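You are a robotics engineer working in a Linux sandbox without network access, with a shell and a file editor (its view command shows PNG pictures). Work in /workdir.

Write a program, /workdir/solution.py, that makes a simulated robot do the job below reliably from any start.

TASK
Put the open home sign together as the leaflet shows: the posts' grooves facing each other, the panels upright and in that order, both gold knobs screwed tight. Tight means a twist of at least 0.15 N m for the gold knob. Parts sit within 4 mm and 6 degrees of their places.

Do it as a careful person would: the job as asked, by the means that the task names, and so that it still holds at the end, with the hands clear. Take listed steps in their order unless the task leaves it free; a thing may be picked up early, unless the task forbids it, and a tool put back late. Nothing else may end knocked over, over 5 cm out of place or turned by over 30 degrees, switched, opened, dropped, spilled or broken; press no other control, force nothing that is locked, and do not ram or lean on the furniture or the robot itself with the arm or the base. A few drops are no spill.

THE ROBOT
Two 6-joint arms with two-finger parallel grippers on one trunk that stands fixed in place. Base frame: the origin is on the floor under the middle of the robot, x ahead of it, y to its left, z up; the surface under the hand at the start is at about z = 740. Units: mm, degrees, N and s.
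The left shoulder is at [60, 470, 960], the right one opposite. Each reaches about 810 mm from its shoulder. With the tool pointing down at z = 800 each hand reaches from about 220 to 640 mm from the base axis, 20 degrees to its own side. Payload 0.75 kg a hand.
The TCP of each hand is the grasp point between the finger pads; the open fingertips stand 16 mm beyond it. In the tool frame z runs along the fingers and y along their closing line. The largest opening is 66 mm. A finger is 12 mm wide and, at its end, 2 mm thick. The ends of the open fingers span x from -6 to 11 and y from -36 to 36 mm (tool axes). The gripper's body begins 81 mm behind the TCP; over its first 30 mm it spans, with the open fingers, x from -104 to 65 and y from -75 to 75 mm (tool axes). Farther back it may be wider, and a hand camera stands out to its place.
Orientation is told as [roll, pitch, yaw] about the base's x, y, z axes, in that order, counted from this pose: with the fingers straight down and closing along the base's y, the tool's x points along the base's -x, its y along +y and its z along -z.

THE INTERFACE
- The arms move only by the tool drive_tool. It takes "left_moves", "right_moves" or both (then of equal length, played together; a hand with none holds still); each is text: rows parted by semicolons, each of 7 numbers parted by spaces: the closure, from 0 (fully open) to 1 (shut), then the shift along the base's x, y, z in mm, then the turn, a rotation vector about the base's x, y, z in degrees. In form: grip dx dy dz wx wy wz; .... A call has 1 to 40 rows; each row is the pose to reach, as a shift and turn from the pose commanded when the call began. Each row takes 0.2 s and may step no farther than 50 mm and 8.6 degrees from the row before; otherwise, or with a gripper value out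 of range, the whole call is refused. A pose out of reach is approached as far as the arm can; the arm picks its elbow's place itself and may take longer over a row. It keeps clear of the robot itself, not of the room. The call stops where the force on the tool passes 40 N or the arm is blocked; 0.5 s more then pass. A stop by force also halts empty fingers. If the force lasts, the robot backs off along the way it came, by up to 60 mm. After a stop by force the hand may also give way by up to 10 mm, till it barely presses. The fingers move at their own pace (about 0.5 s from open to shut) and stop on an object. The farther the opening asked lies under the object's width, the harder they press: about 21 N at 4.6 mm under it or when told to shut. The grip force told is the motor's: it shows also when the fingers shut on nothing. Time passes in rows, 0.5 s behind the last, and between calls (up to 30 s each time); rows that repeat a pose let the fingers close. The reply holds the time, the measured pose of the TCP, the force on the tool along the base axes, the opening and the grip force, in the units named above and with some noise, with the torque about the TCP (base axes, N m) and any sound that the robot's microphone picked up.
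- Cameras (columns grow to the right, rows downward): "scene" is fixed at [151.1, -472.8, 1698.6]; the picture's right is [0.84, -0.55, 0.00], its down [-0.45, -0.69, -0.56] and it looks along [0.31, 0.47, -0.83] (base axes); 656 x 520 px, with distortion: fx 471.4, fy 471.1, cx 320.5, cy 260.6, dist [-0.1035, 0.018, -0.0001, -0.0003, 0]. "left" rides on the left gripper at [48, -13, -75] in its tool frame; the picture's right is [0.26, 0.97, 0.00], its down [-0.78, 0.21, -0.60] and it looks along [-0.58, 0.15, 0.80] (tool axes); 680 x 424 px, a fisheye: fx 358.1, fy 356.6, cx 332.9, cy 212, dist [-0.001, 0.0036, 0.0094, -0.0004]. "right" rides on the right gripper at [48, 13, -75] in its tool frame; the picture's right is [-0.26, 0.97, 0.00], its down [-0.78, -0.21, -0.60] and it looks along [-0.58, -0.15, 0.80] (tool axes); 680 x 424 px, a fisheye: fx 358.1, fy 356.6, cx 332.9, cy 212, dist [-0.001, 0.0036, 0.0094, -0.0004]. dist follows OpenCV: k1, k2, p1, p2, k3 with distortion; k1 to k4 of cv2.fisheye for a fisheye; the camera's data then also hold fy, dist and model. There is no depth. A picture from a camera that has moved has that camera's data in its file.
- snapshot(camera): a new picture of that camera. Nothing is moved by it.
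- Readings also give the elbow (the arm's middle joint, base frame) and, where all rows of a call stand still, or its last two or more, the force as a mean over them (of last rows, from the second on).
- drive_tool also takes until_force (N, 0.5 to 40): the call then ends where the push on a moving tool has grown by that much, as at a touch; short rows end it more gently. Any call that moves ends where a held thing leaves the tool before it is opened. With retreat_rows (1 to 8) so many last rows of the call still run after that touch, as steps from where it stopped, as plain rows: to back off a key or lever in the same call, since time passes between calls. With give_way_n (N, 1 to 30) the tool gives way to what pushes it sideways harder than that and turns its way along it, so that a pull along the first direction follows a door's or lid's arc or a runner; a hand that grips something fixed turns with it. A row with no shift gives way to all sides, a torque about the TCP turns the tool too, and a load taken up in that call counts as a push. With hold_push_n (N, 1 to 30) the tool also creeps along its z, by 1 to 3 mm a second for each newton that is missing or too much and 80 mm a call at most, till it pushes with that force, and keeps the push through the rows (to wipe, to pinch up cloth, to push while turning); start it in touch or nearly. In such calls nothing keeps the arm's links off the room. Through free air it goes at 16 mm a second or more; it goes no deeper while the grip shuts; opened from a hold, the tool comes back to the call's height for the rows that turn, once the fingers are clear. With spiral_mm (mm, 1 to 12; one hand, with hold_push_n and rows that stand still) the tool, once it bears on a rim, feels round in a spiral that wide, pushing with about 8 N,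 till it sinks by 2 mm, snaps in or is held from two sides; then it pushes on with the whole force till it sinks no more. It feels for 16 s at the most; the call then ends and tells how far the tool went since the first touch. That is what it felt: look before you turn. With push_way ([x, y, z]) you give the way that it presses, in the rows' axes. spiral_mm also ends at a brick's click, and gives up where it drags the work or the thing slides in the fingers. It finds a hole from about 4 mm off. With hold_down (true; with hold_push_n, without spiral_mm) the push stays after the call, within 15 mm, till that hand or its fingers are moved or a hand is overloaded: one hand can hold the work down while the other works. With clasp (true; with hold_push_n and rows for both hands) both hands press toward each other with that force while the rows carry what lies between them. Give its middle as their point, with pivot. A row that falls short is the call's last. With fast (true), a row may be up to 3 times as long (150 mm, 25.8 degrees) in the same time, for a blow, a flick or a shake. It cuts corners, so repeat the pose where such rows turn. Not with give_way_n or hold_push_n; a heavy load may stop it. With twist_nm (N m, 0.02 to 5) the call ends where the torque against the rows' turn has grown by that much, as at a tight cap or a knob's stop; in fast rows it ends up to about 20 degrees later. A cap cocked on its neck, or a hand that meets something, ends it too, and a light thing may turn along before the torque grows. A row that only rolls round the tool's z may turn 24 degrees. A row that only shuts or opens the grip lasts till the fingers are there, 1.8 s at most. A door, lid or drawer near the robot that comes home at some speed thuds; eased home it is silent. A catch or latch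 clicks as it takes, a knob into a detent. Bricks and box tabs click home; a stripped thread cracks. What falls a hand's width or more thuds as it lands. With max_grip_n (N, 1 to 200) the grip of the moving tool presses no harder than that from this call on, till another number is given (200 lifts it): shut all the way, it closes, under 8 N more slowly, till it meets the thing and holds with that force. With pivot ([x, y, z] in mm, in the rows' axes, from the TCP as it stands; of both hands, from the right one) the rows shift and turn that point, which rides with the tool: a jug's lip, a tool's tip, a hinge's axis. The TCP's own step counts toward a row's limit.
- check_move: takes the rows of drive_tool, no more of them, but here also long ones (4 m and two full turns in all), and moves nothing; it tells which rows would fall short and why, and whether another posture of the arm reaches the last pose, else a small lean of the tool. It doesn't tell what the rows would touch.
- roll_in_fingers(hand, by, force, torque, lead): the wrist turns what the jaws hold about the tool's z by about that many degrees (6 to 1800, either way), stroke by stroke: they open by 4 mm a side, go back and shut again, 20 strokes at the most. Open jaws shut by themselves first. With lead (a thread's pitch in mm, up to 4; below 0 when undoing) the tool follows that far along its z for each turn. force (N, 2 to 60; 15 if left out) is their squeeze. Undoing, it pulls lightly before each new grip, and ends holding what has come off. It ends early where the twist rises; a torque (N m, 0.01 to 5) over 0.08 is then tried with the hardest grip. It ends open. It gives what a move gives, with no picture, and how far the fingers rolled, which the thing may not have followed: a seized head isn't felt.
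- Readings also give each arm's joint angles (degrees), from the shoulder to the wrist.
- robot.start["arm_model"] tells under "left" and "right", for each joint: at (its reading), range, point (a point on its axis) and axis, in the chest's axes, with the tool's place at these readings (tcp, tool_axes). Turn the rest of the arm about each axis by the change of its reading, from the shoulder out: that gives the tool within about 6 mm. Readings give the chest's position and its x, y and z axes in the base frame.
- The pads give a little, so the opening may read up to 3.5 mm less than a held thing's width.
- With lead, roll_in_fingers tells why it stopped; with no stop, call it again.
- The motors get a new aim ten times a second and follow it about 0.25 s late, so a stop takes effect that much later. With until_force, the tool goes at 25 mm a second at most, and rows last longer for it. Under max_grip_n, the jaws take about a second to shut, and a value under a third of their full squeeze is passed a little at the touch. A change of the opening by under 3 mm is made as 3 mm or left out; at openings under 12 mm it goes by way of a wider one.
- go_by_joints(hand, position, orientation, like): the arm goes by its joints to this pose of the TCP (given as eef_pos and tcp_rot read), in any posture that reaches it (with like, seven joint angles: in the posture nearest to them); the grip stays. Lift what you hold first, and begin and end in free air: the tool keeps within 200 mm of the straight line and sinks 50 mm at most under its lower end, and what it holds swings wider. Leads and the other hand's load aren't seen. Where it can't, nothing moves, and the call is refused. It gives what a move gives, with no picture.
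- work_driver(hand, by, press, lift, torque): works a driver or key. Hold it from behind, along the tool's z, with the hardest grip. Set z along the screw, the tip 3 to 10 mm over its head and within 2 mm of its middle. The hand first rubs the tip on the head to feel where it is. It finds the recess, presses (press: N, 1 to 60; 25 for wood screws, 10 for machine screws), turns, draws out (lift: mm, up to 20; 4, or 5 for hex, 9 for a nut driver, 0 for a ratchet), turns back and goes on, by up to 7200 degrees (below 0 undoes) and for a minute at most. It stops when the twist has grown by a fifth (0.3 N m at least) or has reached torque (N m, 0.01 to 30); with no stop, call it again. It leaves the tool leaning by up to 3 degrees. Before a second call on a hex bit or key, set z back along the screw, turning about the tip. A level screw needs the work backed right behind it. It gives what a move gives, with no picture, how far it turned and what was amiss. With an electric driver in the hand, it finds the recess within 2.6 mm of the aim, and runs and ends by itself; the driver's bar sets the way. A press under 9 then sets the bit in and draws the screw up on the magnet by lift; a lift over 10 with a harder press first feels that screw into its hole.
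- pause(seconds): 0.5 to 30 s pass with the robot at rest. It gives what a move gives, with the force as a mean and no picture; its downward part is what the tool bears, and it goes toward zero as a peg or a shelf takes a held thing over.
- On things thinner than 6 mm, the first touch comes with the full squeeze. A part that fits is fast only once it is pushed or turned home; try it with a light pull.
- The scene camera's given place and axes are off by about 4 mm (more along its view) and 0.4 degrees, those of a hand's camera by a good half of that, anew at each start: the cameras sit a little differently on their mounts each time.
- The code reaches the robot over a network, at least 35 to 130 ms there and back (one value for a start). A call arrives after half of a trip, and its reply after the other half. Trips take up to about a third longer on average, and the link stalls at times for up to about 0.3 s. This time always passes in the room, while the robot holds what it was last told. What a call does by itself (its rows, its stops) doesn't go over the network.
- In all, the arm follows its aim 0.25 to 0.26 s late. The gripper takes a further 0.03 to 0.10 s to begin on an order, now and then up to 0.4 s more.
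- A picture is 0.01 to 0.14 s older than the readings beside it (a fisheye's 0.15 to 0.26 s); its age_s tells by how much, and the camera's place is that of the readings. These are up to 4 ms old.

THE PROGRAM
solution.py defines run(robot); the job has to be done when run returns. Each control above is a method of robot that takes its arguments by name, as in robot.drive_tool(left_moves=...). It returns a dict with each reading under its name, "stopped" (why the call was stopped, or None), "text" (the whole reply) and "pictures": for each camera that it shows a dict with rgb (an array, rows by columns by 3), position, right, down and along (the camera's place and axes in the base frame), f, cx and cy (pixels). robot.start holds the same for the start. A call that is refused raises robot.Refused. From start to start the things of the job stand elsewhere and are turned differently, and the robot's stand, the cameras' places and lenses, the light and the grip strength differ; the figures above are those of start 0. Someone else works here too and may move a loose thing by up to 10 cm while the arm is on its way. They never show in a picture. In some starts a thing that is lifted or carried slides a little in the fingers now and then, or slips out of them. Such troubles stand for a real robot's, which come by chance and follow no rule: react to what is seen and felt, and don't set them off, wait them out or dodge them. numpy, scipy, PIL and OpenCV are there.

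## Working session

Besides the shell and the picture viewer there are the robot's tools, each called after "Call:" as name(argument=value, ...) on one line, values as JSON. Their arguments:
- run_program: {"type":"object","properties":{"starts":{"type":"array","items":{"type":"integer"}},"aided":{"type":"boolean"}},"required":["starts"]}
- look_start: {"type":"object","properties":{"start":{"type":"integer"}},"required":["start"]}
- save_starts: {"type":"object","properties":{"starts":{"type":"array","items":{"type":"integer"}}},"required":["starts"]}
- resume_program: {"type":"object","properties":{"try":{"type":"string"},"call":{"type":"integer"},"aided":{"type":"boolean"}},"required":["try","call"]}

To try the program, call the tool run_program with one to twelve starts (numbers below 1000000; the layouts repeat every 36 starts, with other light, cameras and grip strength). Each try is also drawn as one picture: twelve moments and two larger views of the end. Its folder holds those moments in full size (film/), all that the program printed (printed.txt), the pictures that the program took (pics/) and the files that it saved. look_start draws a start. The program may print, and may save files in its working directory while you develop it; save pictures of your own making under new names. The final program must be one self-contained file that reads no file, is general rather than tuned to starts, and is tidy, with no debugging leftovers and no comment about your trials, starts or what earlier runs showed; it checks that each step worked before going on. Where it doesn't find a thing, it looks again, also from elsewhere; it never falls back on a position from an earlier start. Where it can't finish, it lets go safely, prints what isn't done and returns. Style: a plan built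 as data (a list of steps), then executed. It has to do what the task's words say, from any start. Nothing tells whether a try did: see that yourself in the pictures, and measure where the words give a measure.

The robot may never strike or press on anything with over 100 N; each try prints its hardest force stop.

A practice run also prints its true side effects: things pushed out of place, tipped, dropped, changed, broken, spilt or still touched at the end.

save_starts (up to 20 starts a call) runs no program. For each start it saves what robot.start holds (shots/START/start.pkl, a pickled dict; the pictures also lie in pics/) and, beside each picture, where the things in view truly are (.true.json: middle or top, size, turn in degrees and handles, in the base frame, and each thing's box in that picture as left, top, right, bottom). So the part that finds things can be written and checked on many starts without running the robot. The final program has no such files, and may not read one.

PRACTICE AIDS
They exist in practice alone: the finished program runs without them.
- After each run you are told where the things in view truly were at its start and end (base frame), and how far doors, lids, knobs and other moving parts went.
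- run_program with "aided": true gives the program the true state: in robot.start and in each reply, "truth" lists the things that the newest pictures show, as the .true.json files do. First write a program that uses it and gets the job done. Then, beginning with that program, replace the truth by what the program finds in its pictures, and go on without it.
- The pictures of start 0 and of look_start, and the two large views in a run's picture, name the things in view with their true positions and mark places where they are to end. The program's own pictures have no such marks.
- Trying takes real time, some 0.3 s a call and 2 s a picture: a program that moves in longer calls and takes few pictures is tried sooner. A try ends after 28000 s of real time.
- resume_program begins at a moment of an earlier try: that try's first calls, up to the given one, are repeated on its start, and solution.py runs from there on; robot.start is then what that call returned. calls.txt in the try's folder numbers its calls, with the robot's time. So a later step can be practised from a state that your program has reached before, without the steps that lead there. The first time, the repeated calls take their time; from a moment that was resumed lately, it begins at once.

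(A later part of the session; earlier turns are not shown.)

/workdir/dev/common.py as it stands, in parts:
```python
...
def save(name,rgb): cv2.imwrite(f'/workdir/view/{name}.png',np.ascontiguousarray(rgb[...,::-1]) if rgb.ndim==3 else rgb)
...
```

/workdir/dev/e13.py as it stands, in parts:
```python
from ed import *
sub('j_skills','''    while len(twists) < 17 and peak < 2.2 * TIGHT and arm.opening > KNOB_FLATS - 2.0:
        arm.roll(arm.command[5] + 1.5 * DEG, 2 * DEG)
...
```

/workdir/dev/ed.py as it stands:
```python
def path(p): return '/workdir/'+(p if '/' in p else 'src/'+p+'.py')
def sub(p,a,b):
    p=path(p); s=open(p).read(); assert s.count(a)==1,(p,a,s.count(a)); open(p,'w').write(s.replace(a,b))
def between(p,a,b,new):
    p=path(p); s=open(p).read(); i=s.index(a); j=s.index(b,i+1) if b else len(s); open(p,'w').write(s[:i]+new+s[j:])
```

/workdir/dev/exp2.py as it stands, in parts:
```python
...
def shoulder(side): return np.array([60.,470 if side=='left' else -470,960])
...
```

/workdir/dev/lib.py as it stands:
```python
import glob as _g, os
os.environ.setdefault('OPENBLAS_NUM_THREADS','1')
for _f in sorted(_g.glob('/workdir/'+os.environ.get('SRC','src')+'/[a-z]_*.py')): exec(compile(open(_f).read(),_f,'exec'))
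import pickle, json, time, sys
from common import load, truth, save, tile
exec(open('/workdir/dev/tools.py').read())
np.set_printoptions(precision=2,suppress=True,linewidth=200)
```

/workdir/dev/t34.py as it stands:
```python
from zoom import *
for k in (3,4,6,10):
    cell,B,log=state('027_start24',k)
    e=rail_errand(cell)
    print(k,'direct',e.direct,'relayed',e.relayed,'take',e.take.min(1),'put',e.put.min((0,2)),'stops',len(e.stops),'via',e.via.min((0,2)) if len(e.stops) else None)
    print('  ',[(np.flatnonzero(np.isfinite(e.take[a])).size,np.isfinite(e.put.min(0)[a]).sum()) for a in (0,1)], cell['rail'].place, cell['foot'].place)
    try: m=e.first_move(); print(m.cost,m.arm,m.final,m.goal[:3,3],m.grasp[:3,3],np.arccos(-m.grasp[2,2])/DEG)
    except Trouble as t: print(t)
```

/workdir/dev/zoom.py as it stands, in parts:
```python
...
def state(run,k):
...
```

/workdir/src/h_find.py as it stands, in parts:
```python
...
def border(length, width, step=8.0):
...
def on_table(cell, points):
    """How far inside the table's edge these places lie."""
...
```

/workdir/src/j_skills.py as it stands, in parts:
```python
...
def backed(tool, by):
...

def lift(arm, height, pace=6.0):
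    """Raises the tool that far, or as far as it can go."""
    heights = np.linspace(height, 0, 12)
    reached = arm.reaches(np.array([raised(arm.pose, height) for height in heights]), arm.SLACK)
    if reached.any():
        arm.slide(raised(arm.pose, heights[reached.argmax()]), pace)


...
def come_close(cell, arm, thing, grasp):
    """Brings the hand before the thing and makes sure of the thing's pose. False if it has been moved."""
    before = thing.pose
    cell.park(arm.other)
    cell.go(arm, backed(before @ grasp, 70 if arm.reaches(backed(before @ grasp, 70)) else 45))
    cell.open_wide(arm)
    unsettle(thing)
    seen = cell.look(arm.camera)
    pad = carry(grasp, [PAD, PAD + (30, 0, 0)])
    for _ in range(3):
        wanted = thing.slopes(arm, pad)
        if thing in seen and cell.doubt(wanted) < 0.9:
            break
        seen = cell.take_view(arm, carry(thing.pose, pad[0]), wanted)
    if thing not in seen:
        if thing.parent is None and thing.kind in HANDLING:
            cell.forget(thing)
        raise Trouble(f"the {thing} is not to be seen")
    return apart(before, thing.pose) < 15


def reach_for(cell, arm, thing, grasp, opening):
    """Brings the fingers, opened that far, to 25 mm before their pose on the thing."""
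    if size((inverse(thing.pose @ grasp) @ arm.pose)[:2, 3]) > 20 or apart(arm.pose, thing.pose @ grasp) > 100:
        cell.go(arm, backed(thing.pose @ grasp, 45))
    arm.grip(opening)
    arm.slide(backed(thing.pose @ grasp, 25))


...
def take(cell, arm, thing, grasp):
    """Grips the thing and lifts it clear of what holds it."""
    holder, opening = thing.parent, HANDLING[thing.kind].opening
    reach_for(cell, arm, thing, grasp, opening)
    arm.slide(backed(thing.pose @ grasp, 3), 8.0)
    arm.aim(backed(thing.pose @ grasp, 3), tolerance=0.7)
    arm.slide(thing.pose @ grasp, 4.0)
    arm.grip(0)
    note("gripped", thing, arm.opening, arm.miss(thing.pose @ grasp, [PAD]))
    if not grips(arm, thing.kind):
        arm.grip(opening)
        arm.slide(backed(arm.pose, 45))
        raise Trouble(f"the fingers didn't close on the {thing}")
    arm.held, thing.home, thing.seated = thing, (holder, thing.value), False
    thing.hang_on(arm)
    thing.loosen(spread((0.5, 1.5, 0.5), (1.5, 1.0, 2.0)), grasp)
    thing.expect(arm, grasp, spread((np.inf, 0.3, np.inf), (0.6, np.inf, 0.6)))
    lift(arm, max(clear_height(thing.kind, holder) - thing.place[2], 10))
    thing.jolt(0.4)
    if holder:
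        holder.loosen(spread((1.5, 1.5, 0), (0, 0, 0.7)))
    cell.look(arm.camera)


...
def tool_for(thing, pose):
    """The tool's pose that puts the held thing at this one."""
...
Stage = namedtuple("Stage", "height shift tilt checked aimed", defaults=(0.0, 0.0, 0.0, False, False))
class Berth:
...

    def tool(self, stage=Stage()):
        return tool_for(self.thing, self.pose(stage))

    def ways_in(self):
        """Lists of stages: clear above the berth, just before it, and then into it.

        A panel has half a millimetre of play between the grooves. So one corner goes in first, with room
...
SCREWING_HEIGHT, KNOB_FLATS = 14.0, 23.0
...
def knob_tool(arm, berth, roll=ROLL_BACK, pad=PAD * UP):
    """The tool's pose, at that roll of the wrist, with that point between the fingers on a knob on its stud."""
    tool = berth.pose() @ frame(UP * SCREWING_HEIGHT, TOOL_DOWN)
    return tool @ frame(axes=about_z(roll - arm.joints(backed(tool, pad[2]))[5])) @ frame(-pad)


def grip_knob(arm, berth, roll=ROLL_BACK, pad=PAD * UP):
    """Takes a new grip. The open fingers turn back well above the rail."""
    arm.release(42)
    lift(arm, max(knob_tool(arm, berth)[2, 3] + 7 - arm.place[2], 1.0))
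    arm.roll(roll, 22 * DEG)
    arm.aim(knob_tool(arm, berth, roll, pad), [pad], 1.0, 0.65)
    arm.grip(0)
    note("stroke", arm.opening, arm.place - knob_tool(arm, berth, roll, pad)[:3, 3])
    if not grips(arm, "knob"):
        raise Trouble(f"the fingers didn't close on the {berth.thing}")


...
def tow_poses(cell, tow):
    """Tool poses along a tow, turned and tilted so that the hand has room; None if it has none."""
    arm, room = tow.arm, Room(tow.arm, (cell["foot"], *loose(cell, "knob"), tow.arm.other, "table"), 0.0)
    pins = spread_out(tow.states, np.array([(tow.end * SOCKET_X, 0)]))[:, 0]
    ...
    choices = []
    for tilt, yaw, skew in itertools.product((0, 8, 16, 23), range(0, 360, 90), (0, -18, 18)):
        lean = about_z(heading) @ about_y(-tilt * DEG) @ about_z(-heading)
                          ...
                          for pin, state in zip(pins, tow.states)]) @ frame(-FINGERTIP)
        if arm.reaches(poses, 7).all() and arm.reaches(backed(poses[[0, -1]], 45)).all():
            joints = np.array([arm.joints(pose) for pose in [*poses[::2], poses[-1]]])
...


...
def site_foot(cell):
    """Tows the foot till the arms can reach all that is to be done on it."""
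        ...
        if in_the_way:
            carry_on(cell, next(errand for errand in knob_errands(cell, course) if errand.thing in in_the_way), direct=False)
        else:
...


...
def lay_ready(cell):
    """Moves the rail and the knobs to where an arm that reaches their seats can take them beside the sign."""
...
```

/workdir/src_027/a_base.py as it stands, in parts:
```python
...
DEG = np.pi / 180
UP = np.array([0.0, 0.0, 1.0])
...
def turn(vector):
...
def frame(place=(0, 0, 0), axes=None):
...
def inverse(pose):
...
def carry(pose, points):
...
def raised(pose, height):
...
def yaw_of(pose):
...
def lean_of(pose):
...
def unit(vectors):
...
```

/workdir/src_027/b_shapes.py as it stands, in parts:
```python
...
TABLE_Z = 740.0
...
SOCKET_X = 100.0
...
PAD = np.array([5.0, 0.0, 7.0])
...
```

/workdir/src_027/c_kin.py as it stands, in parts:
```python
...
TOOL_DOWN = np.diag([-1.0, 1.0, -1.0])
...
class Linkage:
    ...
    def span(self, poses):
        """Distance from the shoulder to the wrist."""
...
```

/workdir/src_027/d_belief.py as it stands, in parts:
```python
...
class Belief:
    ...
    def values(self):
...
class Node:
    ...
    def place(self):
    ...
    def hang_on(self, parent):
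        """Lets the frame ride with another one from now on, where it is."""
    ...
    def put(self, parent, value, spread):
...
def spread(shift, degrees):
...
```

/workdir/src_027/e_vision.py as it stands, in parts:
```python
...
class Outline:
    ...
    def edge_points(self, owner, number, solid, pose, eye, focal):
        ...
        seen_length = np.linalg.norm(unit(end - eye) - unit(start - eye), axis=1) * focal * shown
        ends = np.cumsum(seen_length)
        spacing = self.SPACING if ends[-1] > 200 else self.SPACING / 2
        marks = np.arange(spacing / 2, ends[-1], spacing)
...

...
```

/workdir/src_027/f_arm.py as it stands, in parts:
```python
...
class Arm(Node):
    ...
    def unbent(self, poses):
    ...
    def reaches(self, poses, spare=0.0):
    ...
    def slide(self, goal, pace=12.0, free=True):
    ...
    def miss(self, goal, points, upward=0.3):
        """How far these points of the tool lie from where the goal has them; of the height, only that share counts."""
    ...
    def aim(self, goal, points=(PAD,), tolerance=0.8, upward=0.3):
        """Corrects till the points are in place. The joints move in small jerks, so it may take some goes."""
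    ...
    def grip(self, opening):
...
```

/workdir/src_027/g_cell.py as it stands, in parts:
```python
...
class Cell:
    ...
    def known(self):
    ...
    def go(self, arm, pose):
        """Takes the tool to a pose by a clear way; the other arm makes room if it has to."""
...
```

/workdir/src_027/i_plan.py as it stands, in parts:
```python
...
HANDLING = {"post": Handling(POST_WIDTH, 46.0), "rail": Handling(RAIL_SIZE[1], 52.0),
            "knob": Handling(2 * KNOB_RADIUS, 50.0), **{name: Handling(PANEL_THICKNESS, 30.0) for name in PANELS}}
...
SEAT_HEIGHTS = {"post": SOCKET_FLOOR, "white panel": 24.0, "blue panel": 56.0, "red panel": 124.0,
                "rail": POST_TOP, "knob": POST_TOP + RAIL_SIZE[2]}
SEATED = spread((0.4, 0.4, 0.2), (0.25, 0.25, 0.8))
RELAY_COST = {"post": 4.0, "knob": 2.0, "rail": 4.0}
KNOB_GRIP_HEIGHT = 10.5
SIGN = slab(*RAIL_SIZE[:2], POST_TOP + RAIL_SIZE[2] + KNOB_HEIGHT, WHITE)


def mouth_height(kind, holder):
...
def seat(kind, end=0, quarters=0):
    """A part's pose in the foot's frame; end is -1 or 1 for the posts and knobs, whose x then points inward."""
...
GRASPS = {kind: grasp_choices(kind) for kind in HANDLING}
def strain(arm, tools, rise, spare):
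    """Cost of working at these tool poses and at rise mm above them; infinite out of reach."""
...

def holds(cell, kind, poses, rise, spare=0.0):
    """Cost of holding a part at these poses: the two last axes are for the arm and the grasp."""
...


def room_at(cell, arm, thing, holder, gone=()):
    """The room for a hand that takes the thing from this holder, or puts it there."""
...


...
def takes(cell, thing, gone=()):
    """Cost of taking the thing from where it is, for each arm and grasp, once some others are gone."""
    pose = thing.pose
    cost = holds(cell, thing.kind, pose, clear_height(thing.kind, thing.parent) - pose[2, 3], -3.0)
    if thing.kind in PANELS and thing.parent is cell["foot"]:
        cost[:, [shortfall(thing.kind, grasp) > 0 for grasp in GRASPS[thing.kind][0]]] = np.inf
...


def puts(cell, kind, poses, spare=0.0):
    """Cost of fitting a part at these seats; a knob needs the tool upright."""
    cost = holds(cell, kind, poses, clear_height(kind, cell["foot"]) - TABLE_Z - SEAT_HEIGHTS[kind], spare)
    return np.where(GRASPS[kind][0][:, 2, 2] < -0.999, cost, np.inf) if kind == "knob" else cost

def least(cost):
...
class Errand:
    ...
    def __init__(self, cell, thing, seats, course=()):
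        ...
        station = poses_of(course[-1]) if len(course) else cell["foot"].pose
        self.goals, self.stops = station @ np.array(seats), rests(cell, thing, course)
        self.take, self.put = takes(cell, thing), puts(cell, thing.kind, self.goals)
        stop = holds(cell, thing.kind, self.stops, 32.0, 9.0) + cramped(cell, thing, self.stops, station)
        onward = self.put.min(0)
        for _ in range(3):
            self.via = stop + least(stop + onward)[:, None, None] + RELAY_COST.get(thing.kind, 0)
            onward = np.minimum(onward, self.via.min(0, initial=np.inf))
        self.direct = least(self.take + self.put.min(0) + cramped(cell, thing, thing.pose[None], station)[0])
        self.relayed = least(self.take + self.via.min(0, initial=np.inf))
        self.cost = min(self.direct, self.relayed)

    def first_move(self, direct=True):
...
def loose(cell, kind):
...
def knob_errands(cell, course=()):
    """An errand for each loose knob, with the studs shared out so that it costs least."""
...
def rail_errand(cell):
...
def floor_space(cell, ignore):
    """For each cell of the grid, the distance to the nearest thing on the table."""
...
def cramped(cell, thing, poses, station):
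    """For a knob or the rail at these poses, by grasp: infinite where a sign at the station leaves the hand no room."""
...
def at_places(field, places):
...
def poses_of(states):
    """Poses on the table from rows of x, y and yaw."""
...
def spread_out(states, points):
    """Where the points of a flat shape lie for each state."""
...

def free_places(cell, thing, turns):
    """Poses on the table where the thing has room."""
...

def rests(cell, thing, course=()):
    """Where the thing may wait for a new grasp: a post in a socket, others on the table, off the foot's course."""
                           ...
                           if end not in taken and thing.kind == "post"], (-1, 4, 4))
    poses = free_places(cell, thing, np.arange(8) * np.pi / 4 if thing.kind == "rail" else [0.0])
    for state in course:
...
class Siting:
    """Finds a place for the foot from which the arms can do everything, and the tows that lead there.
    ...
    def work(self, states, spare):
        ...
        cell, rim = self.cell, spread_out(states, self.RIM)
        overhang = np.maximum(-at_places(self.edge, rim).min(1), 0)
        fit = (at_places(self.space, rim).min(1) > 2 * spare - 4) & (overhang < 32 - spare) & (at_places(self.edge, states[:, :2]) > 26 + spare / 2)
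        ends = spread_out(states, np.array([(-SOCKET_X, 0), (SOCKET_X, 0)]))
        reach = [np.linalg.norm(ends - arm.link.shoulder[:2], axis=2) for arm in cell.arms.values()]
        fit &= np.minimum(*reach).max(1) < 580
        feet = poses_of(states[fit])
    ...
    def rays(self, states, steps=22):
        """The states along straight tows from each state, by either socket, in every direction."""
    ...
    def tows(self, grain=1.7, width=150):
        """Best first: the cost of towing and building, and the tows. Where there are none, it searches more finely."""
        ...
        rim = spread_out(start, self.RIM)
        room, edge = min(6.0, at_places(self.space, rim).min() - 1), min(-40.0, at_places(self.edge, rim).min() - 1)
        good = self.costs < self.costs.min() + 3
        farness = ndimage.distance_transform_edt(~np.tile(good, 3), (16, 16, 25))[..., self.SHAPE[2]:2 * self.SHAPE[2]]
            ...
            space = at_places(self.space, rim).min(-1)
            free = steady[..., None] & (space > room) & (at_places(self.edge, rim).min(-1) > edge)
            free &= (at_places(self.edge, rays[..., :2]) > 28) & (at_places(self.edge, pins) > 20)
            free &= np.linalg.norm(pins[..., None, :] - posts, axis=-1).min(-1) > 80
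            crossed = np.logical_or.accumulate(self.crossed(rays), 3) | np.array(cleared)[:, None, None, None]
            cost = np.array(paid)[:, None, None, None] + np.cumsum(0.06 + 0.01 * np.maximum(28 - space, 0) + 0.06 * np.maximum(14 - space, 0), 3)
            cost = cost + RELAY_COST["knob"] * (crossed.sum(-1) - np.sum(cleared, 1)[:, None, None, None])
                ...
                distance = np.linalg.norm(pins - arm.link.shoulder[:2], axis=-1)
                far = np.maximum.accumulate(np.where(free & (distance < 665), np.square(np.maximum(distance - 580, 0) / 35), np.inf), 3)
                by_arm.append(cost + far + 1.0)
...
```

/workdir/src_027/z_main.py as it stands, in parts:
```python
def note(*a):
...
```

View /workdir/runs/027_start25/film.png

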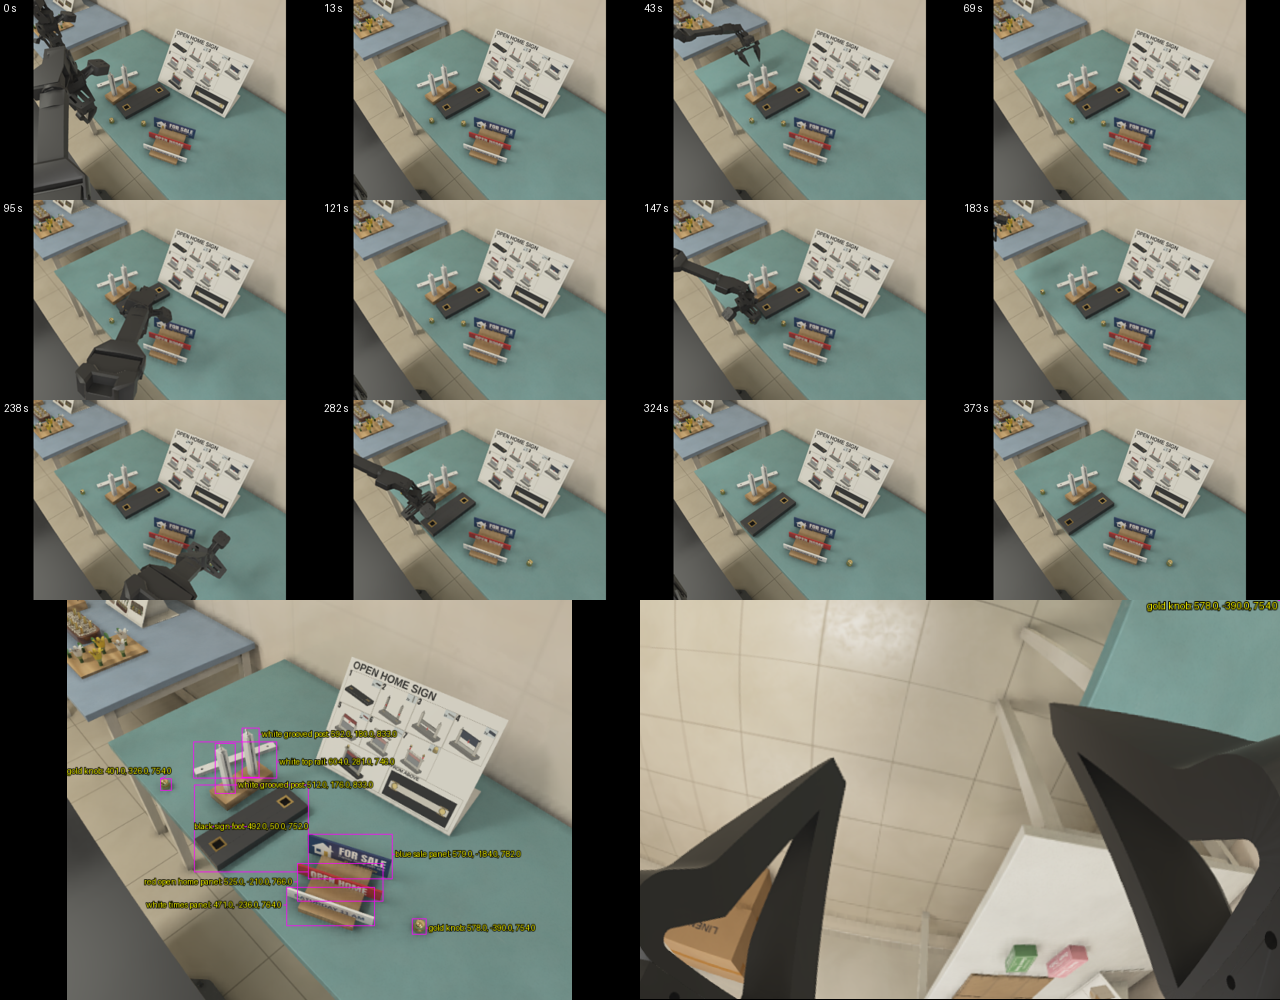

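```bash
cd /workdir/dev; cat t9.py top.py; ls ../shots | head -50 | tr '\n' ' '
```

```text
from lib import *
class Fake:
    def __init__(s,st): s.start=st
def truecell(s):
    st=load(s); cell=Cell(Fake(st))
    pic=Picture(cell.scene,st['pictures']['scene']['rgb']); find_table(cell,pic)
    P=cell.table.points; x0=min(x for x in range(200,500,2) if on_table(cell,np.array([[x,60.]]))[0]>0 or on_table(cell,np.array([[x,-60.]]))[0]>0); cell.x0=x0
    cell.table=box((x0,1000),(-700,700),(340,739.9),TABLE,False)
    kn=['first knob','second knob']
    for t in truth(s):
        k=KIND[t['name']]
        if k in ('post',*PANELS): continue
        th=cell[kn.pop() if k=='knob' else k]; th.put(None,true_pose(t),spread(5,1)); th.known=True; stock(cell,th)
    find(cell,pic,cell['leaflet'])
    return cell
def draw(cell,tows=(),label=''):
    k=2.4; im=np.full((int(640/k),int(1100/k),3),255,np.uint8)
    to=lambda P:np.array([[(600-p[1])/k,(820-p[0])/k] for p in P]).astype(np.int32)
    cv2.fillConvexPoly(im,cv2.convexHull(to(cell.table.points)),(170,220,220))
    for a in cell.arms.values(): cv2.circle(im,tuple(map(int,to([a.link.shoulder])[0])),int(565/k),(200,200,0),1)
    for th in cell.known(): cv2.fillConvexPoly(im,cv2.convexHull(to(carry(th.pose,th.hull.points))),{'foot':(120,120,120),'knob':(200,150,0),'block':(200,150,100),'stand':(200,150,100),'blue panel':(0,0,255),'red panel':(255,0,0)}.get(th.kind,(250,250,250)))
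    for n,t in enumerate(tows):
        cv2.polylines(im,[to(spread_out(t.states[-1],np.array([(135,50),(135,-50),(-135,-50),(-135,50)])))],True,(0,0,0) if n==len(tows)-1 else (150,150,150),1)
        cv2.polylines(im,[to(spread_out(t.states,np.array([(100.*t.end,0)]))[:,0])],False,(255,0,255) if t.arm.side=='left' else (0,130,0),2)
    cv2.putText(im,label,(2,14),0,.5,(255,0,0),1); return im
if __name__=='__main__':
  ims=[]
  for s in map(int,sys.argv[1:]):
    cell=truecell(s); t0=time.time(); S=Siting(cell); t1=time.time(); R=S.tows(); here=S.work(S.state()[None],3.0)[0]
    print(s,'edge',cell.x0,'%.0f+%.0fs'%(t1-t0,time.time()-t1),'here %.1f best %.1f feasible %d'%(here,S.costs.min(),np.isfinite(S.costs).sum()),'plan %.1f'%R[0][0] if R else None,[(t.arm.side[0],int(t.end),len(t.states)*12-12) for t in R[0][1]] if R else '',next((k for k,(c,t) in enumerate(R) if tow_poses(cell,t[0]._replace(states=t[0].states[:16])) is not None),None),flush=True)
    ims.append(draw(cell,R[0][1] if R else (),'%d %.1f'%(s,R[0][0] if R else -1)))
    pickle.dump(ims[-1],open(f'/tmp/plan{s}.pkl','wb'))
from common import *; from geo import *
ims=[]
for s in range(36):
    c=load(s)['pictures']['scene']
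    st=4.
    im=rectify(c,[500,0,740],[0,-1,0],[-1,0,0],325,210,st).copy()
    to=lambda x,y:(int(162.5-y/st),int(105-(x-500)/st))
    for sy in (470,-470): cv2.circle(im,to(60,sy),int(570/st),(255,255,0),1)
    for t in truth(s):
        a=np.radians(t['yaw']); u=np.array([np.cos(a),np.sin(a)]); v=np.array([-u[1],u[0]]); 
        P=[np.array(t['centre'][:2])+u*t['size'][0]/2*i+v*t['size'][1]/2*j for i,j in[(1,1),(1,-1),(-1,-1),(-1,1)]]
        cv2.polylines(im,[np.array([to(*p) for p in P])],True,(255,0,255),1)
    cv2.line(im,to(250,600),to(250,-600),(255,128,0),1)
    cv2.putText(im,str(s),(2,16),0,.6,(255,0,0),2)
    ims.append(im)
save('a0',tile(ims,6))
0 1 10 11 12 13 14 15 16 17 18 19 2 20 21 22 23 24 25 26 27 28 29 3 30 31 32 33 34 35 4 5 6 7 8 9 
```

```bash
cd /workdir/dev; cat > t35.py <<'EOF'
from zoom import *
import t9
def big(cell,S,tows=(),label=''):
    k=1.0; im=np.full((560,1000,3),255,np.uint8)
    to=lambda P:np.array([[(500-p[1])/k,(780-p[0])/k] for p in P]).astype(np.int32)
    cv2.fillConvexPoly(im,cv2.convexHull(to(cell.table.points)),(170,220,220))
    for a in cell.arms.values():
        for r in (565,665): cv2.circle(im,tuple(map(int,to([a.link.shoulder])[0])),int(r/k),(200,200,0),1)
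    for th in cell.known(): cv2.fillConvexPoly(im,cv2.convexHull(to(carry(th.pose,th.hull.points))),{'foot':(120,120,120),'knob':(200,150,0),'block':(200,150,100),'stand':(200,150,100),'blue panel':(0,0,255),'red panel':(255,0,0)}.get(th.kind,(250,250,250)))
    st=(S.CORNER + np.moveaxis(np.indices(S.SHAPE), 0, -1) * S.CELL).reshape(-1,3); c=S.costs.ravel()
    for s in st[np.isfinite(c)]: cv2.polylines(im,[to(spread_out(s,np.array([(100.,0),(-100,0)])))],False,(0,160,0),1)
    for n,t in enumerate(tows):
        cv2.polylines(im,[to(spread_out(t.states[-1],np.array([(135,50),(135,-50),(-135,-50),(-135,50)])))],True,(0,0,0) if n==len(tows)-1 else (150,150,150),1)
        cv2.polylines(im,[to(spread_out(t.states,np.array([(100.*t.end,0)]))[:,0])],False,(255,0,255),2)
    return im
if __name__=='__main__':
    ims=[]
    for run in sys.argv[1:]:
        cell,_,_=state(run,2); S=Siting(cell); R=S.tows()
        print(np.isfinite(S.costs).sum(),S.costs.min(),R[0][0] if R else None,{t:v.min(1) for t,v in S.take.items()})
        ims.append(big(cell,S,R[0][1] if R else ()))
    save('a0',np.vstack(ims))
EOF
time python t35.py 027_start25 023_start19
```

```text
0 inf None {rail: array([0.2, inf]), first knob: array([0. , 0.5]), second knob: array([0.9, 0.2]), first post: array([ 0., inf]), second post: array([0.5, inf]), white panel: array([inf, 0.2]), blue panel: array([inf, inf]), red panel: array([inf, 0.4])}
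3 11.48299240149144 13.258054187803292 {rail: array([ 0., inf]), first knob: array([ 0., inf]), second knob: array([inf,  0.]), first post: array([ 0., inf]), second post: array([0.1, inf]), white panel: array([inf, 0.2]), blue panel: array([inf,  0.]), red panel: array([inf, 0.3])}
real	0m6.522s
user	0m5.936s
sys	0m1.095s
```

View /workdir/view/a0.png

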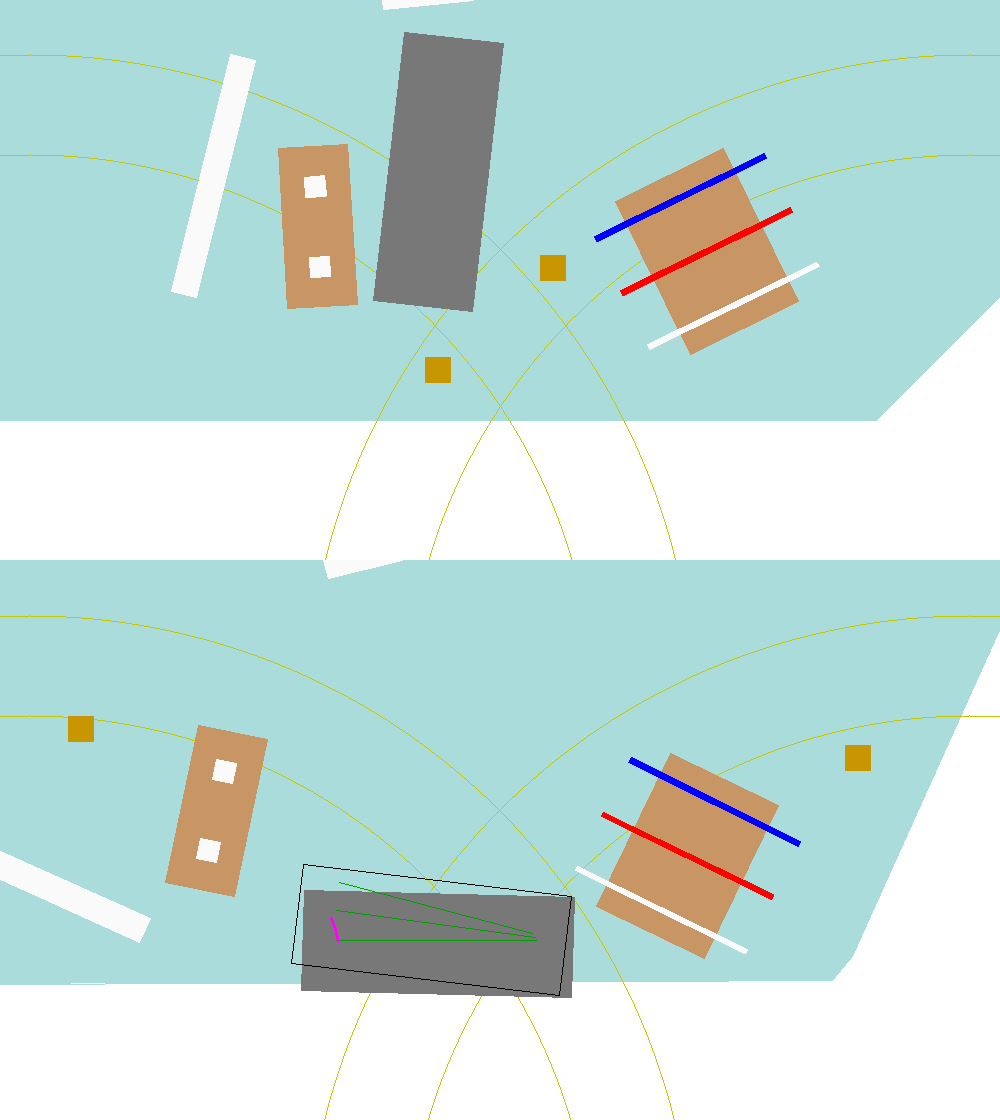

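```bash
cd /workdir/dev; cat > e15.py <<'EOF'
from ed import *
between('i_plan','def holds(cell, kind','def room_at','''def leaning(arm, poses, angle):
    """The poses, leant towards the arm's shoulder."""
    inward = unit((arm.link.shoulder - poses[..., :3, 3]) * (1, 1, 0))
    leant = np.array(poses)
    axes = leant[..., :3, :3]
    axes[:] = turn(np.cross(UP, inward).reshape(-1, 3) * angle).reshape(axes.shape) @ axes
    return leant


def eased(arm, pose, grasp):
    """The pose, leant just so far that the grasp comes within the arm's reach, and by LEAN at most."""
    beyond = arm.link.span(arm.unbent(pose @ grasp)) - arm.STRETCH + 6
    return leaning(arm, pose, np.clip(beyond / arm.link.hand, 0, LEAN))


def holds(cell, kind, poses, rise, spare=0.0, may_lean=False):
    """Cost of holding a part at these poses: the two last axes are for the arm and the grasp."""
    grasps, own_cost = GRASPS[kind]
    costs = [strain(arm, poses[..., None, :, :] @ grasps, rise, spare) for arm in cell.arms.values()]
    if may_lean:
        costs = [np.minimum(cost, strain(arm, leaning(arm, poses, LEAN)[..., None, :, :] @ grasps, rise, spare) + 3)
                 for cost, arm in zip(costs, cell.arms.values())]
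    return np.stack(costs, -2) + own_cost / 2


''')
sub('i_plan','''KNOB_GRIP_HEIGHT = 10.5
''','''KNOB_GRIP_HEIGHT = 10.5
# A panel in the stand, and a knob on its stud, bear being held at this slant.
LEAN = 5.5 * DEG
''')
sub('i_plan','''- pose[2, 3], -3.0)
''','''- pose[2, 3], -3.0, thing.parent is cell["stand"])
''')
sub('i_plan','''- TABLE_Z - SEAT_HEIGHTS[kind], spare)
''','''- TABLE_Z - SEAT_HEIGHTS[kind], spare, kind == "knob")
''')
sub('i_plan','''        self.goals, self.stops = station @ np.array(seats), rests(cell, thing, course)
        self.take, self.put = takes(cell, thing), puts(cell, thing.kind, self.goals)
        stop = holds(cell, thing.kind, self.stops, 32.0, 9.0) + cramped(cell, thing, self.stops, station)
        onward = self.put.min(0)
        for _ in range(3):
            self.via = stop + least(stop + onward)[:, None, None] + RELAY_COST.get(thing.kind, 0)
            onward = np.minimum(onward, self.via.min(0, initial=np.inf))
        self.direct = least(self.take + self.put.min(0) + cramped(cell, thing, thing.pose[None], station)[0])
        self.relayed = least(self.take + self.via.min(0, initial=np.inf))
        self.cost = min(self.direct, self.relayed)
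''','''        self.goals = station @ np.array(seats)
        self.take, self.put = takes(cell, thing), puts(cell, thing.kind, self.goals)
        self.direct = least(self.take + self.put.min(0) + cramped(cell, thing, thing.pose[None], station)[0])
        for tight in (False, True):
            self.stops = rests(cell, thing, course, tight)
            stop = holds(cell, thing.kind, self.stops, 32.0, 9.0) + cramped(cell, thing, self.stops, station)
            onward = self.put.min(0)
            for _ in range(3):
                self.via = stop + least(stop + onward)[:, None, None] + RELAY_COST.get(thing.kind, 0)
                onward = np.minimum(onward, self.via.min(0, initial=np.inf))
            self.relayed = least(self.take + self.via.min(0, initial=np.inf))
            self.cost = min(self.direct, self.relayed)
            if np.isfinite(self.cost):
                break
''')
between('i_plan','def free_places(','def rests(','''def free_places(cell, thing, turns, tight=False):
    """Poses on the table where the thing has room; with tight, also those between the arms where it has little."""
    ys = [*range(-420, -200, 30), *range(-180, 181, 15 if tight else 30), *range(210, 421, 30)]
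    states = np.array(list(itertools.product(range(250, 620, 15 if tight else 30), ys, turns)))
    rim = spread_out(states, border(*np.maximum(np.ptp(thing.hull.points, axis=0)[:2], 13), 12.0))
    room = np.where(tight & (np.abs(states[:, 1]) < 200), 14, 32)
    free = (at_places(floor_space(cell, [thing]), rim).min(1) > room) & (on_table(cell, rim).min(1) > room - 7)
    return poses_of(states[free])


''')
sub('i_plan','def rests(cell, thing, course=()):','def rests(cell, thing, course, tight):')
sub('i_plan','''np.arange(8) * np.pi / 4 if thing.kind == "rail" else [0.0])''','''np.arange(8) * np.pi / 8 if thing.kind == "rail" else [0.0], tight)''')
sub('i_plan','''        overhang = np.maximum(-at_places(self.edge, rim).min(1), 0)
        fit = (at_places(self.space, rim).min(1) > 2 * spare - 4) & (overhang < 32 - spare) & (at_places(self.edge, states[:, :2]) > 26 + spare / 2)
        ends = spread_out(states, np.array([(-SOCKET_X, 0), (SOCKET_X, 0)]))
''','''        overhang = np.maximum(-at_places(self.edge, rim).min(1), 0)
        ends = spread_out(states, np.array([(-SOCKET_X, 0), (SOCKET_X, 0)]))
        fit = at_places(self.space, rim).min(1) > 2 * spare - 4
        fit &= (at_places(self.edge, ends).min(1) > 16 + spare) & (at_places(self.edge, states[:, :2]) > 26 + spare / 2)
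''')
sub('i_plan','max(1) < 580','max(1) < 600')
sub('j_skills','''    def tool(self, stage=Stage()):
        return tool_for(self.thing, self.pose(stage))
''','''    def tool(self, stage=Stage()):
        thing, pose = self.thing, self.pose(stage)
        if self.on_posts and thing.kind == "knob":
            pose = eased(thing.parent, pose, inverse(thing.value))
        return tool_for(thing, pose)
''')
sub('j_skills','''    tool = berth.pose() @ frame(UP * SCREWING_HEIGHT, TOOL_DOWN)
''','''    tool = eased(arm, berth.pose() @ frame(UP * SCREWING_HEIGHT, TOOL_DOWN), frame(-PAD * UP - 7 * UP))
''')
sub('j_skills','''    cell.go(arm, backed(before @ grasp, 70 if arm.reaches(backed(before @ grasp, 70)) else 45))
''','''    cell.go(arm, stand_off(arm, before @ grasp, 70))
''')
sub('j_skills','''        cell.go(arm, backed(thing.pose @ grasp, 45))
''','''        cell.go(arm, stand_off(arm, thing.pose @ grasp, 45))
''')
sub('j_skills','''def lift(arm, height''','''def stand_off(arm, tool, by):
    """The tool's pose so far back from this one, or as far back as the arm reaches."""
    poses = np.array([eased(arm, backed(tool, back), np.eye(4)) for back in np.linspace(by, 25, 4)])
    return poses[arm.reaches(poses, arm.SLACK).argmax()]


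def lift(arm, height''')
sub('j_skills','''    arm.slide(backed(thing.pose @ grasp, 25))
''','''    arm.slide(stand_off(arm, thing.pose @ grasp, 25))
''')
sub('j_skills','''    holder, opening = thing.parent, HANDLING[thing.kind].opening
    reach_for(cell, arm, thing, grasp, opening)
    arm.slide(backed(thing.pose @ grasp, 3), 8.0)
    arm.aim(backed(thing.pose @ grasp, 3), tolerance=0.7)
    arm.slide(thing.pose @ grasp, 4.0)
    arm.grip(0)
    note("gripped", thing, arm.opening, arm.miss(thing.pose @ grasp, [PAD]))
''','''    holder, opening, lean = thing.parent, HANDLING[thing.kind].opening, np.eye(4)
    if holder is cell["stand"]:
        lean = inverse(thing.pose) @ eased(arm, thing.pose, raised(grasp, 20))
    tool = thing.pose @ lean @ grasp
    reach_for(cell, arm, thing, lean @ grasp, opening)
    arm.slide(backed(tool, 3), 8.0)
    arm.aim(backed(tool, 3), tolerance=0.7)
    arm.slide(tool, 4.0)
    arm.grip(0)
    note("gripped", thing, arm.opening, arm.miss(tool, [PAD]), "lean", lean_of(lean) / DEG)
''')
sub('j_skills','''    thing.hang_on(arm)
''','''    thing.value = thing.value @ lean
    thing.hang_on(arm)
''')
sub('j_skills','''    note("stroke", arm.opening,''','''    note("stroke", arm.opening, "lean", 180 - lean_of(arm.pose) / DEG,''')
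EOF
python e15.py; time python t34.py; time python t35.py 027_start25 023_start19
```

```text
3 direct inf relayed 4.0 take [ 0. inf] put [inf  0.] stops 1586 via [4. 4.]
   [(111, np.int64(0)), (0, np.int64(112))] [458.7 310.5 740. ] [ 416.1 -189.3  739.9]
4.5999229212706325 left arm False [280.  75. 740.] [ 5.   0.  17.5] 0.0
4 direct inf relayed 4.0 take [ 0. inf] put [inf  0.] stops 1796 via [4. 4.]
   [(111, np.int64(0)), (0, np.int64(112))] [458.5 310.4 740.1] [ 415.4 -189.4  739.8]
4.5999296572900725 left arm False [280.  75. 740.] [ 5.   0.  17.5] 0.0
6 direct inf relayed 5.021901974892453 take [ 0. inf] put [inf  0.] stops 649 via [4.6 4. ]
   [(111, np.int64(0)), (0, np.int64(112))] [458.3 310.5 740. ] [ 415.8 -189.6  739.8]
6.235153539968083 left arm False [430. -60. 740.] [ 7.1  0.  16.4] 19.999999999999993
10 direct inf relayed 5.015241306274583 take [ 0. inf] put [inf  0.] stops 649 via [4.6 4. ]
   [(111, np.int64(0)), (0, np.int64(112))] [458.1 310.8 740.1] [ 415.4 -189.3  739.8]
6.223660822375349 left arm False [430. -60. 740.] [ 7.1  0.  16.4] 19.999999999999993
28 16.645572010007783 48.475965260530856 {rail: array([0.2, inf]), first knob: array([0. , 0.5]), second knob: array([0.9, 0.2]), first post: array([ 0., inf]), second post: array([0.5, inf]), white panel: array([inf, 0.2]), blue panel: array([inf, 3.4]), red panel: array([inf, 0.4])}
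44 11.48299240149144 13.258054187803292 {rail: array([ 0., inf]), first knob: array([ 0., inf]), second knob: array([inf,  0.]), first post: array([ 0., inf]), second post: array([0.1, inf]), white panel: array([inf, 0.2]), blue panel: array([inf,  0.]), red panel: array([inf, 0.3])}
real	0m8.785s
user	0m8.524s
sys	0m0.217s

real	0m6.622s
user	0m5.819s
sys	0m1.270s
```

View /workdir/view/a0.png

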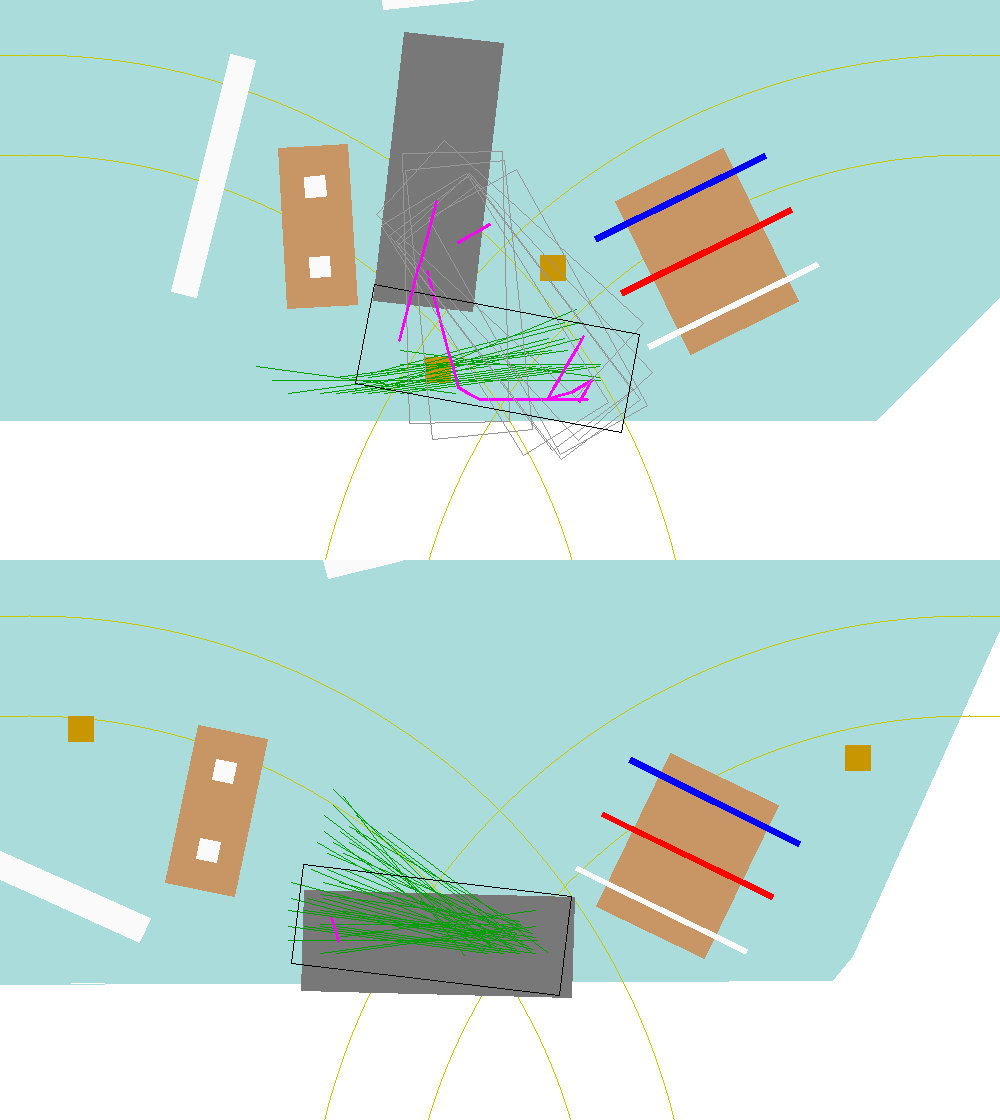

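```bash
cd /workdir/dev; cat > e16.py <<'EOF'
from ed import *
sub('i_plan','''        room, edge = min(6.0, at_places(self.space, rim).min() - 1), min(-40.0, at_places(self.edge, rim).min() - 1)
''','''        room = min(6.0, at_places(self.space, rim).min() - 1)
''')
sub('i_plan','''            free = steady[..., None] & (space > room) & (at_places(self.edge, rim).min(-1) > edge)
            free &= (at_places(self.edge, rays[..., :2]) > 28) & (at_places(self.edge, pins) > 20)
''','''            edge = np.minimum(at_places(self.edge, pins), at_places(self.edge, rays[..., :2]) - 20)
            free = steady[..., None] & (space > room) & (edge > 8)
''')
sub('i_plan','''np.cumsum(0.06 + 0.01 * np.maximum(28 - space, 0) + 0.06 * np.maximum(14 - space, 0), 3)''',
'''np.cumsum(
                0.06 + 0.01 * np.maximum(28 - space, 0) + 0.06 * np.maximum(14 - space, 0) + 0.02 * np.maximum(22 - edge, 0), 3)''')
EOF
python e16.py; cat > t36.py <<'EOF'
# simulate site_foot with noisy tows, from a run's surveyed state
from zoom import *
import t35
G=site_foot.__globals__
def sim(run,seed,k=2):
    cell,_,_=state(run,k); rng=np.random.default_rng(seed); out=[]
    def drag(cell,tow,poses):
        s=tow.states[-1].copy(); n=len(tow.states)
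        way=tow.states[-1]-tow.states[0]; s-=way*min(.5,rng.uniform(0,.6)/n)
        s+=rng.normal(0,1,3)*(2.5,2.5,(0.7+n*.1)*DEG)
        cell['foot'].put(None,poses_of(s),spread(.5,.1)); out.append('%s%+d:%d'%(tow.arm.side[0],tow.end,n*12-12))
    def carry_on(cell,errand,direct=True):
        m=errand.first_move(direct); errand.thing.put(None,m.goal,spread(.5,.1)); out.append(errand.thing.kind[0]+m.arm.side[0])
    G['drag'],G['carry_on']=drag,carry_on; G['note']=lambda *a:(out.append('cost %.1f'%a[1]) if a[0]=='sited' else None)
    t0=time.time()
    try:
        site_foot(cell); lay_ready(cell)
        for p,e in zip(loose(cell,'post'),(-1,1)): p.put(cell['foot'],seat('post',e),SEATED)
        lay_ready(cell)
        out.append('errands %.1f %s'%(rail_errand(cell).direct,np.round([e.direct for e in knob_errands(cell)],1)))
    except Trouble as t: out.append('TROUBLE '+str(t))
    print(run[4:],seed,*out,np.r_[cell['foot'].place[:2],yaw_of(cell['foot'].pose)/DEG].round(),'%.0fs'%(time.time()-t0),flush=True)
for run in sys.argv[2:]:
    for seed in range(int(sys.argv[1])): sim(run,seed)
EOF
timeout 550 python t36.py 5 027_start25 > /tmp/a.txt 2>&1 & timeout 550 python t36.py 3 022_start25 023_start19 >/tmp/b.txt 2>&1; wait; cat /tmp/a.txt /tmp/b.txt | tail -20
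```

```text
start25 0 kl kr l-1:168 r-1:48 l-1:108 r-1:180 l-1:180 r-1:180 l+1:48 r-1:36 l+1:96 l+1:36 r-1:36 cost 13.4 errands 0.5 [0. 0.] [420.  11.  82.] 17s
start25 1 kl kr l-1:168 l-1:120 l-1:48 l+1:108 r+1:48 l-1:72 r+1:120 cost 15.0 errands 0.4 [0. 0.] [396.  12. -81.] 14s
start25 2 kl kr l-1:168 l-1:108 l-1:48 TROUBLE there is no way to get the foot within reach [470.  77. -20.] 7s
start25 3 kl kr l-1:168 l-1:156 l-1:24 TROUBLE there is no way to get the foot within reach [473.  88. -23.] 7s
start25 4 kl kr l-1:168 l-1:96 TROUBLE there is no way to get the foot within reach [470.  42.  -3.] 6s
Traceback (most recent call last):
  File "/workdir/dev/t36.py", line 24, in <module>
    for seed in range(int(sys.argv[1])): sim(run,seed)
                                         ~~~^^^^^^^^^^
  File "/workdir/dev/t36.py", line 6, in sim
    cell,_,_=state(run,k); rng=np.random.default_rng(seed); out=[]
             ~~~~~^^^^^^^
  File "/workdir/dev/zoom.py", line 7, in state
    B,st,log,F=pickle.load(open(f'/workdir/runs/{run}/log.pkl','rb')); return thaw(st[k][1],NoRobot()),B,log
                                                                                   ~~^^^
KeyError: 2
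```

```bash
cd /workdir/dev; cat > e17.py <<'EOF'
from ed import *
sub('i_plan','(distance < 665), np.square(np.maximum(distance - 580, 0) / 35)','(distance < 690), np.square(np.maximum(distance - 580, 0) / 40)')
sub('j_skills','itertools.product((0, 8, 16, 23), range(0, 360, 90)','itertools.product((0, 8, 16, 23, 30), range(0, 360, 90)')
sub('j_skills','''arm.reaches(poses, 7).all() and arm.reaches(backed(poses[[0, -1]], 45)).all():''','''arm.reaches(poses, 7).all() and arm.reaches(backed(poses[[0, -1]], 45)).all():''')
EOF
python e17.py; timeout 550 python t36.py 8 027_start25 > /tmp/a.txt 2>&1 & timeout 550 python t36.py 3 023_start19 027_start24 >/tmp/b.txt 2>&1; wait; cat /tmp/a.txt /tmp/b.txt | tail -20
```

```text
start25 0 kl kr l-1:144 r-1:96 l+1:72 r-1:24 l+1:108 r-1:36 cost 13.3 errands 0.6 [0. 0.] [415.  -2.  82.] 13s
start25 1 kl kr l-1:144 r-1:72 r-1:36 l+1:108 r-1:24 l+1:60 r-1:36 cost 13.8 errands 0.6 [0. 0.] [417.   2.  79.] 14s
start25 2 kl kr l-1:144 r-1:108 l+1:72 r-1:24 l+1:84 l+1:36 r-1:48 cost 13.9 errands 0.6 [0. 0.] [422.  12.  79.] 15s
start25 3 kl kr l-1:144 r-1:120 l+1:144 l+1:36 r-1:24 cost 15.0 errands 0.5 [0. 0.] [407.  11.  75.] 12s
start25 4 kl kr l-1:144 r-1:108 l+1:60 l+1:84 l+1:24 l+1:36 r-1:24 cost 14.5 errands 0.4 [0. 0.] [402.   7.  79.] 14s
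start25 5 kl kr l-1:144 r-1:120 l+1:144 l+1:36 r-1:48 cost 13.9 errands 0.7 [0. 0.] [424.   6.  78.] 12s
start25 6 kl kr l-1:144 r-1:96 l+1:72 l+1:108 r-1:48 cost 13.0 errands 0.7 [0. 0.] [427.   3.  82.] 13s
start25 7 kl kr l-1:144 r-1:108 l+1:120 l+1:48 l+1:24 r-1:36 cost 14.8 errands 0.9 [0.1 0. ] [422.   2.  74.] 13s
start19 0 cost 8.4 errands 0.0 [0.  0.3] [396.  62. -92.] 3s
start19 1 cost 8.4 errands 0.0 [0.  0.3] [396.  62. -92.] 3s
start19 2 cost 8.4 errands 0.0 [0.  0.3] [396.  62. -92.] 3s
start24 0 cost 13.1 kr kr rl errands 0.6 [0.6 0. ] [ 416. -189.  -13.] 23s
start24 1 cost 13.1 kr kr rl errands 0.6 [0.6 0. ] [ 416. -189.  -13.] 24s
start24 2 cost 13.1 kr kr rl errands 0.6 [0.6 0. ] [ 416. -189.  -13.] 24s
```

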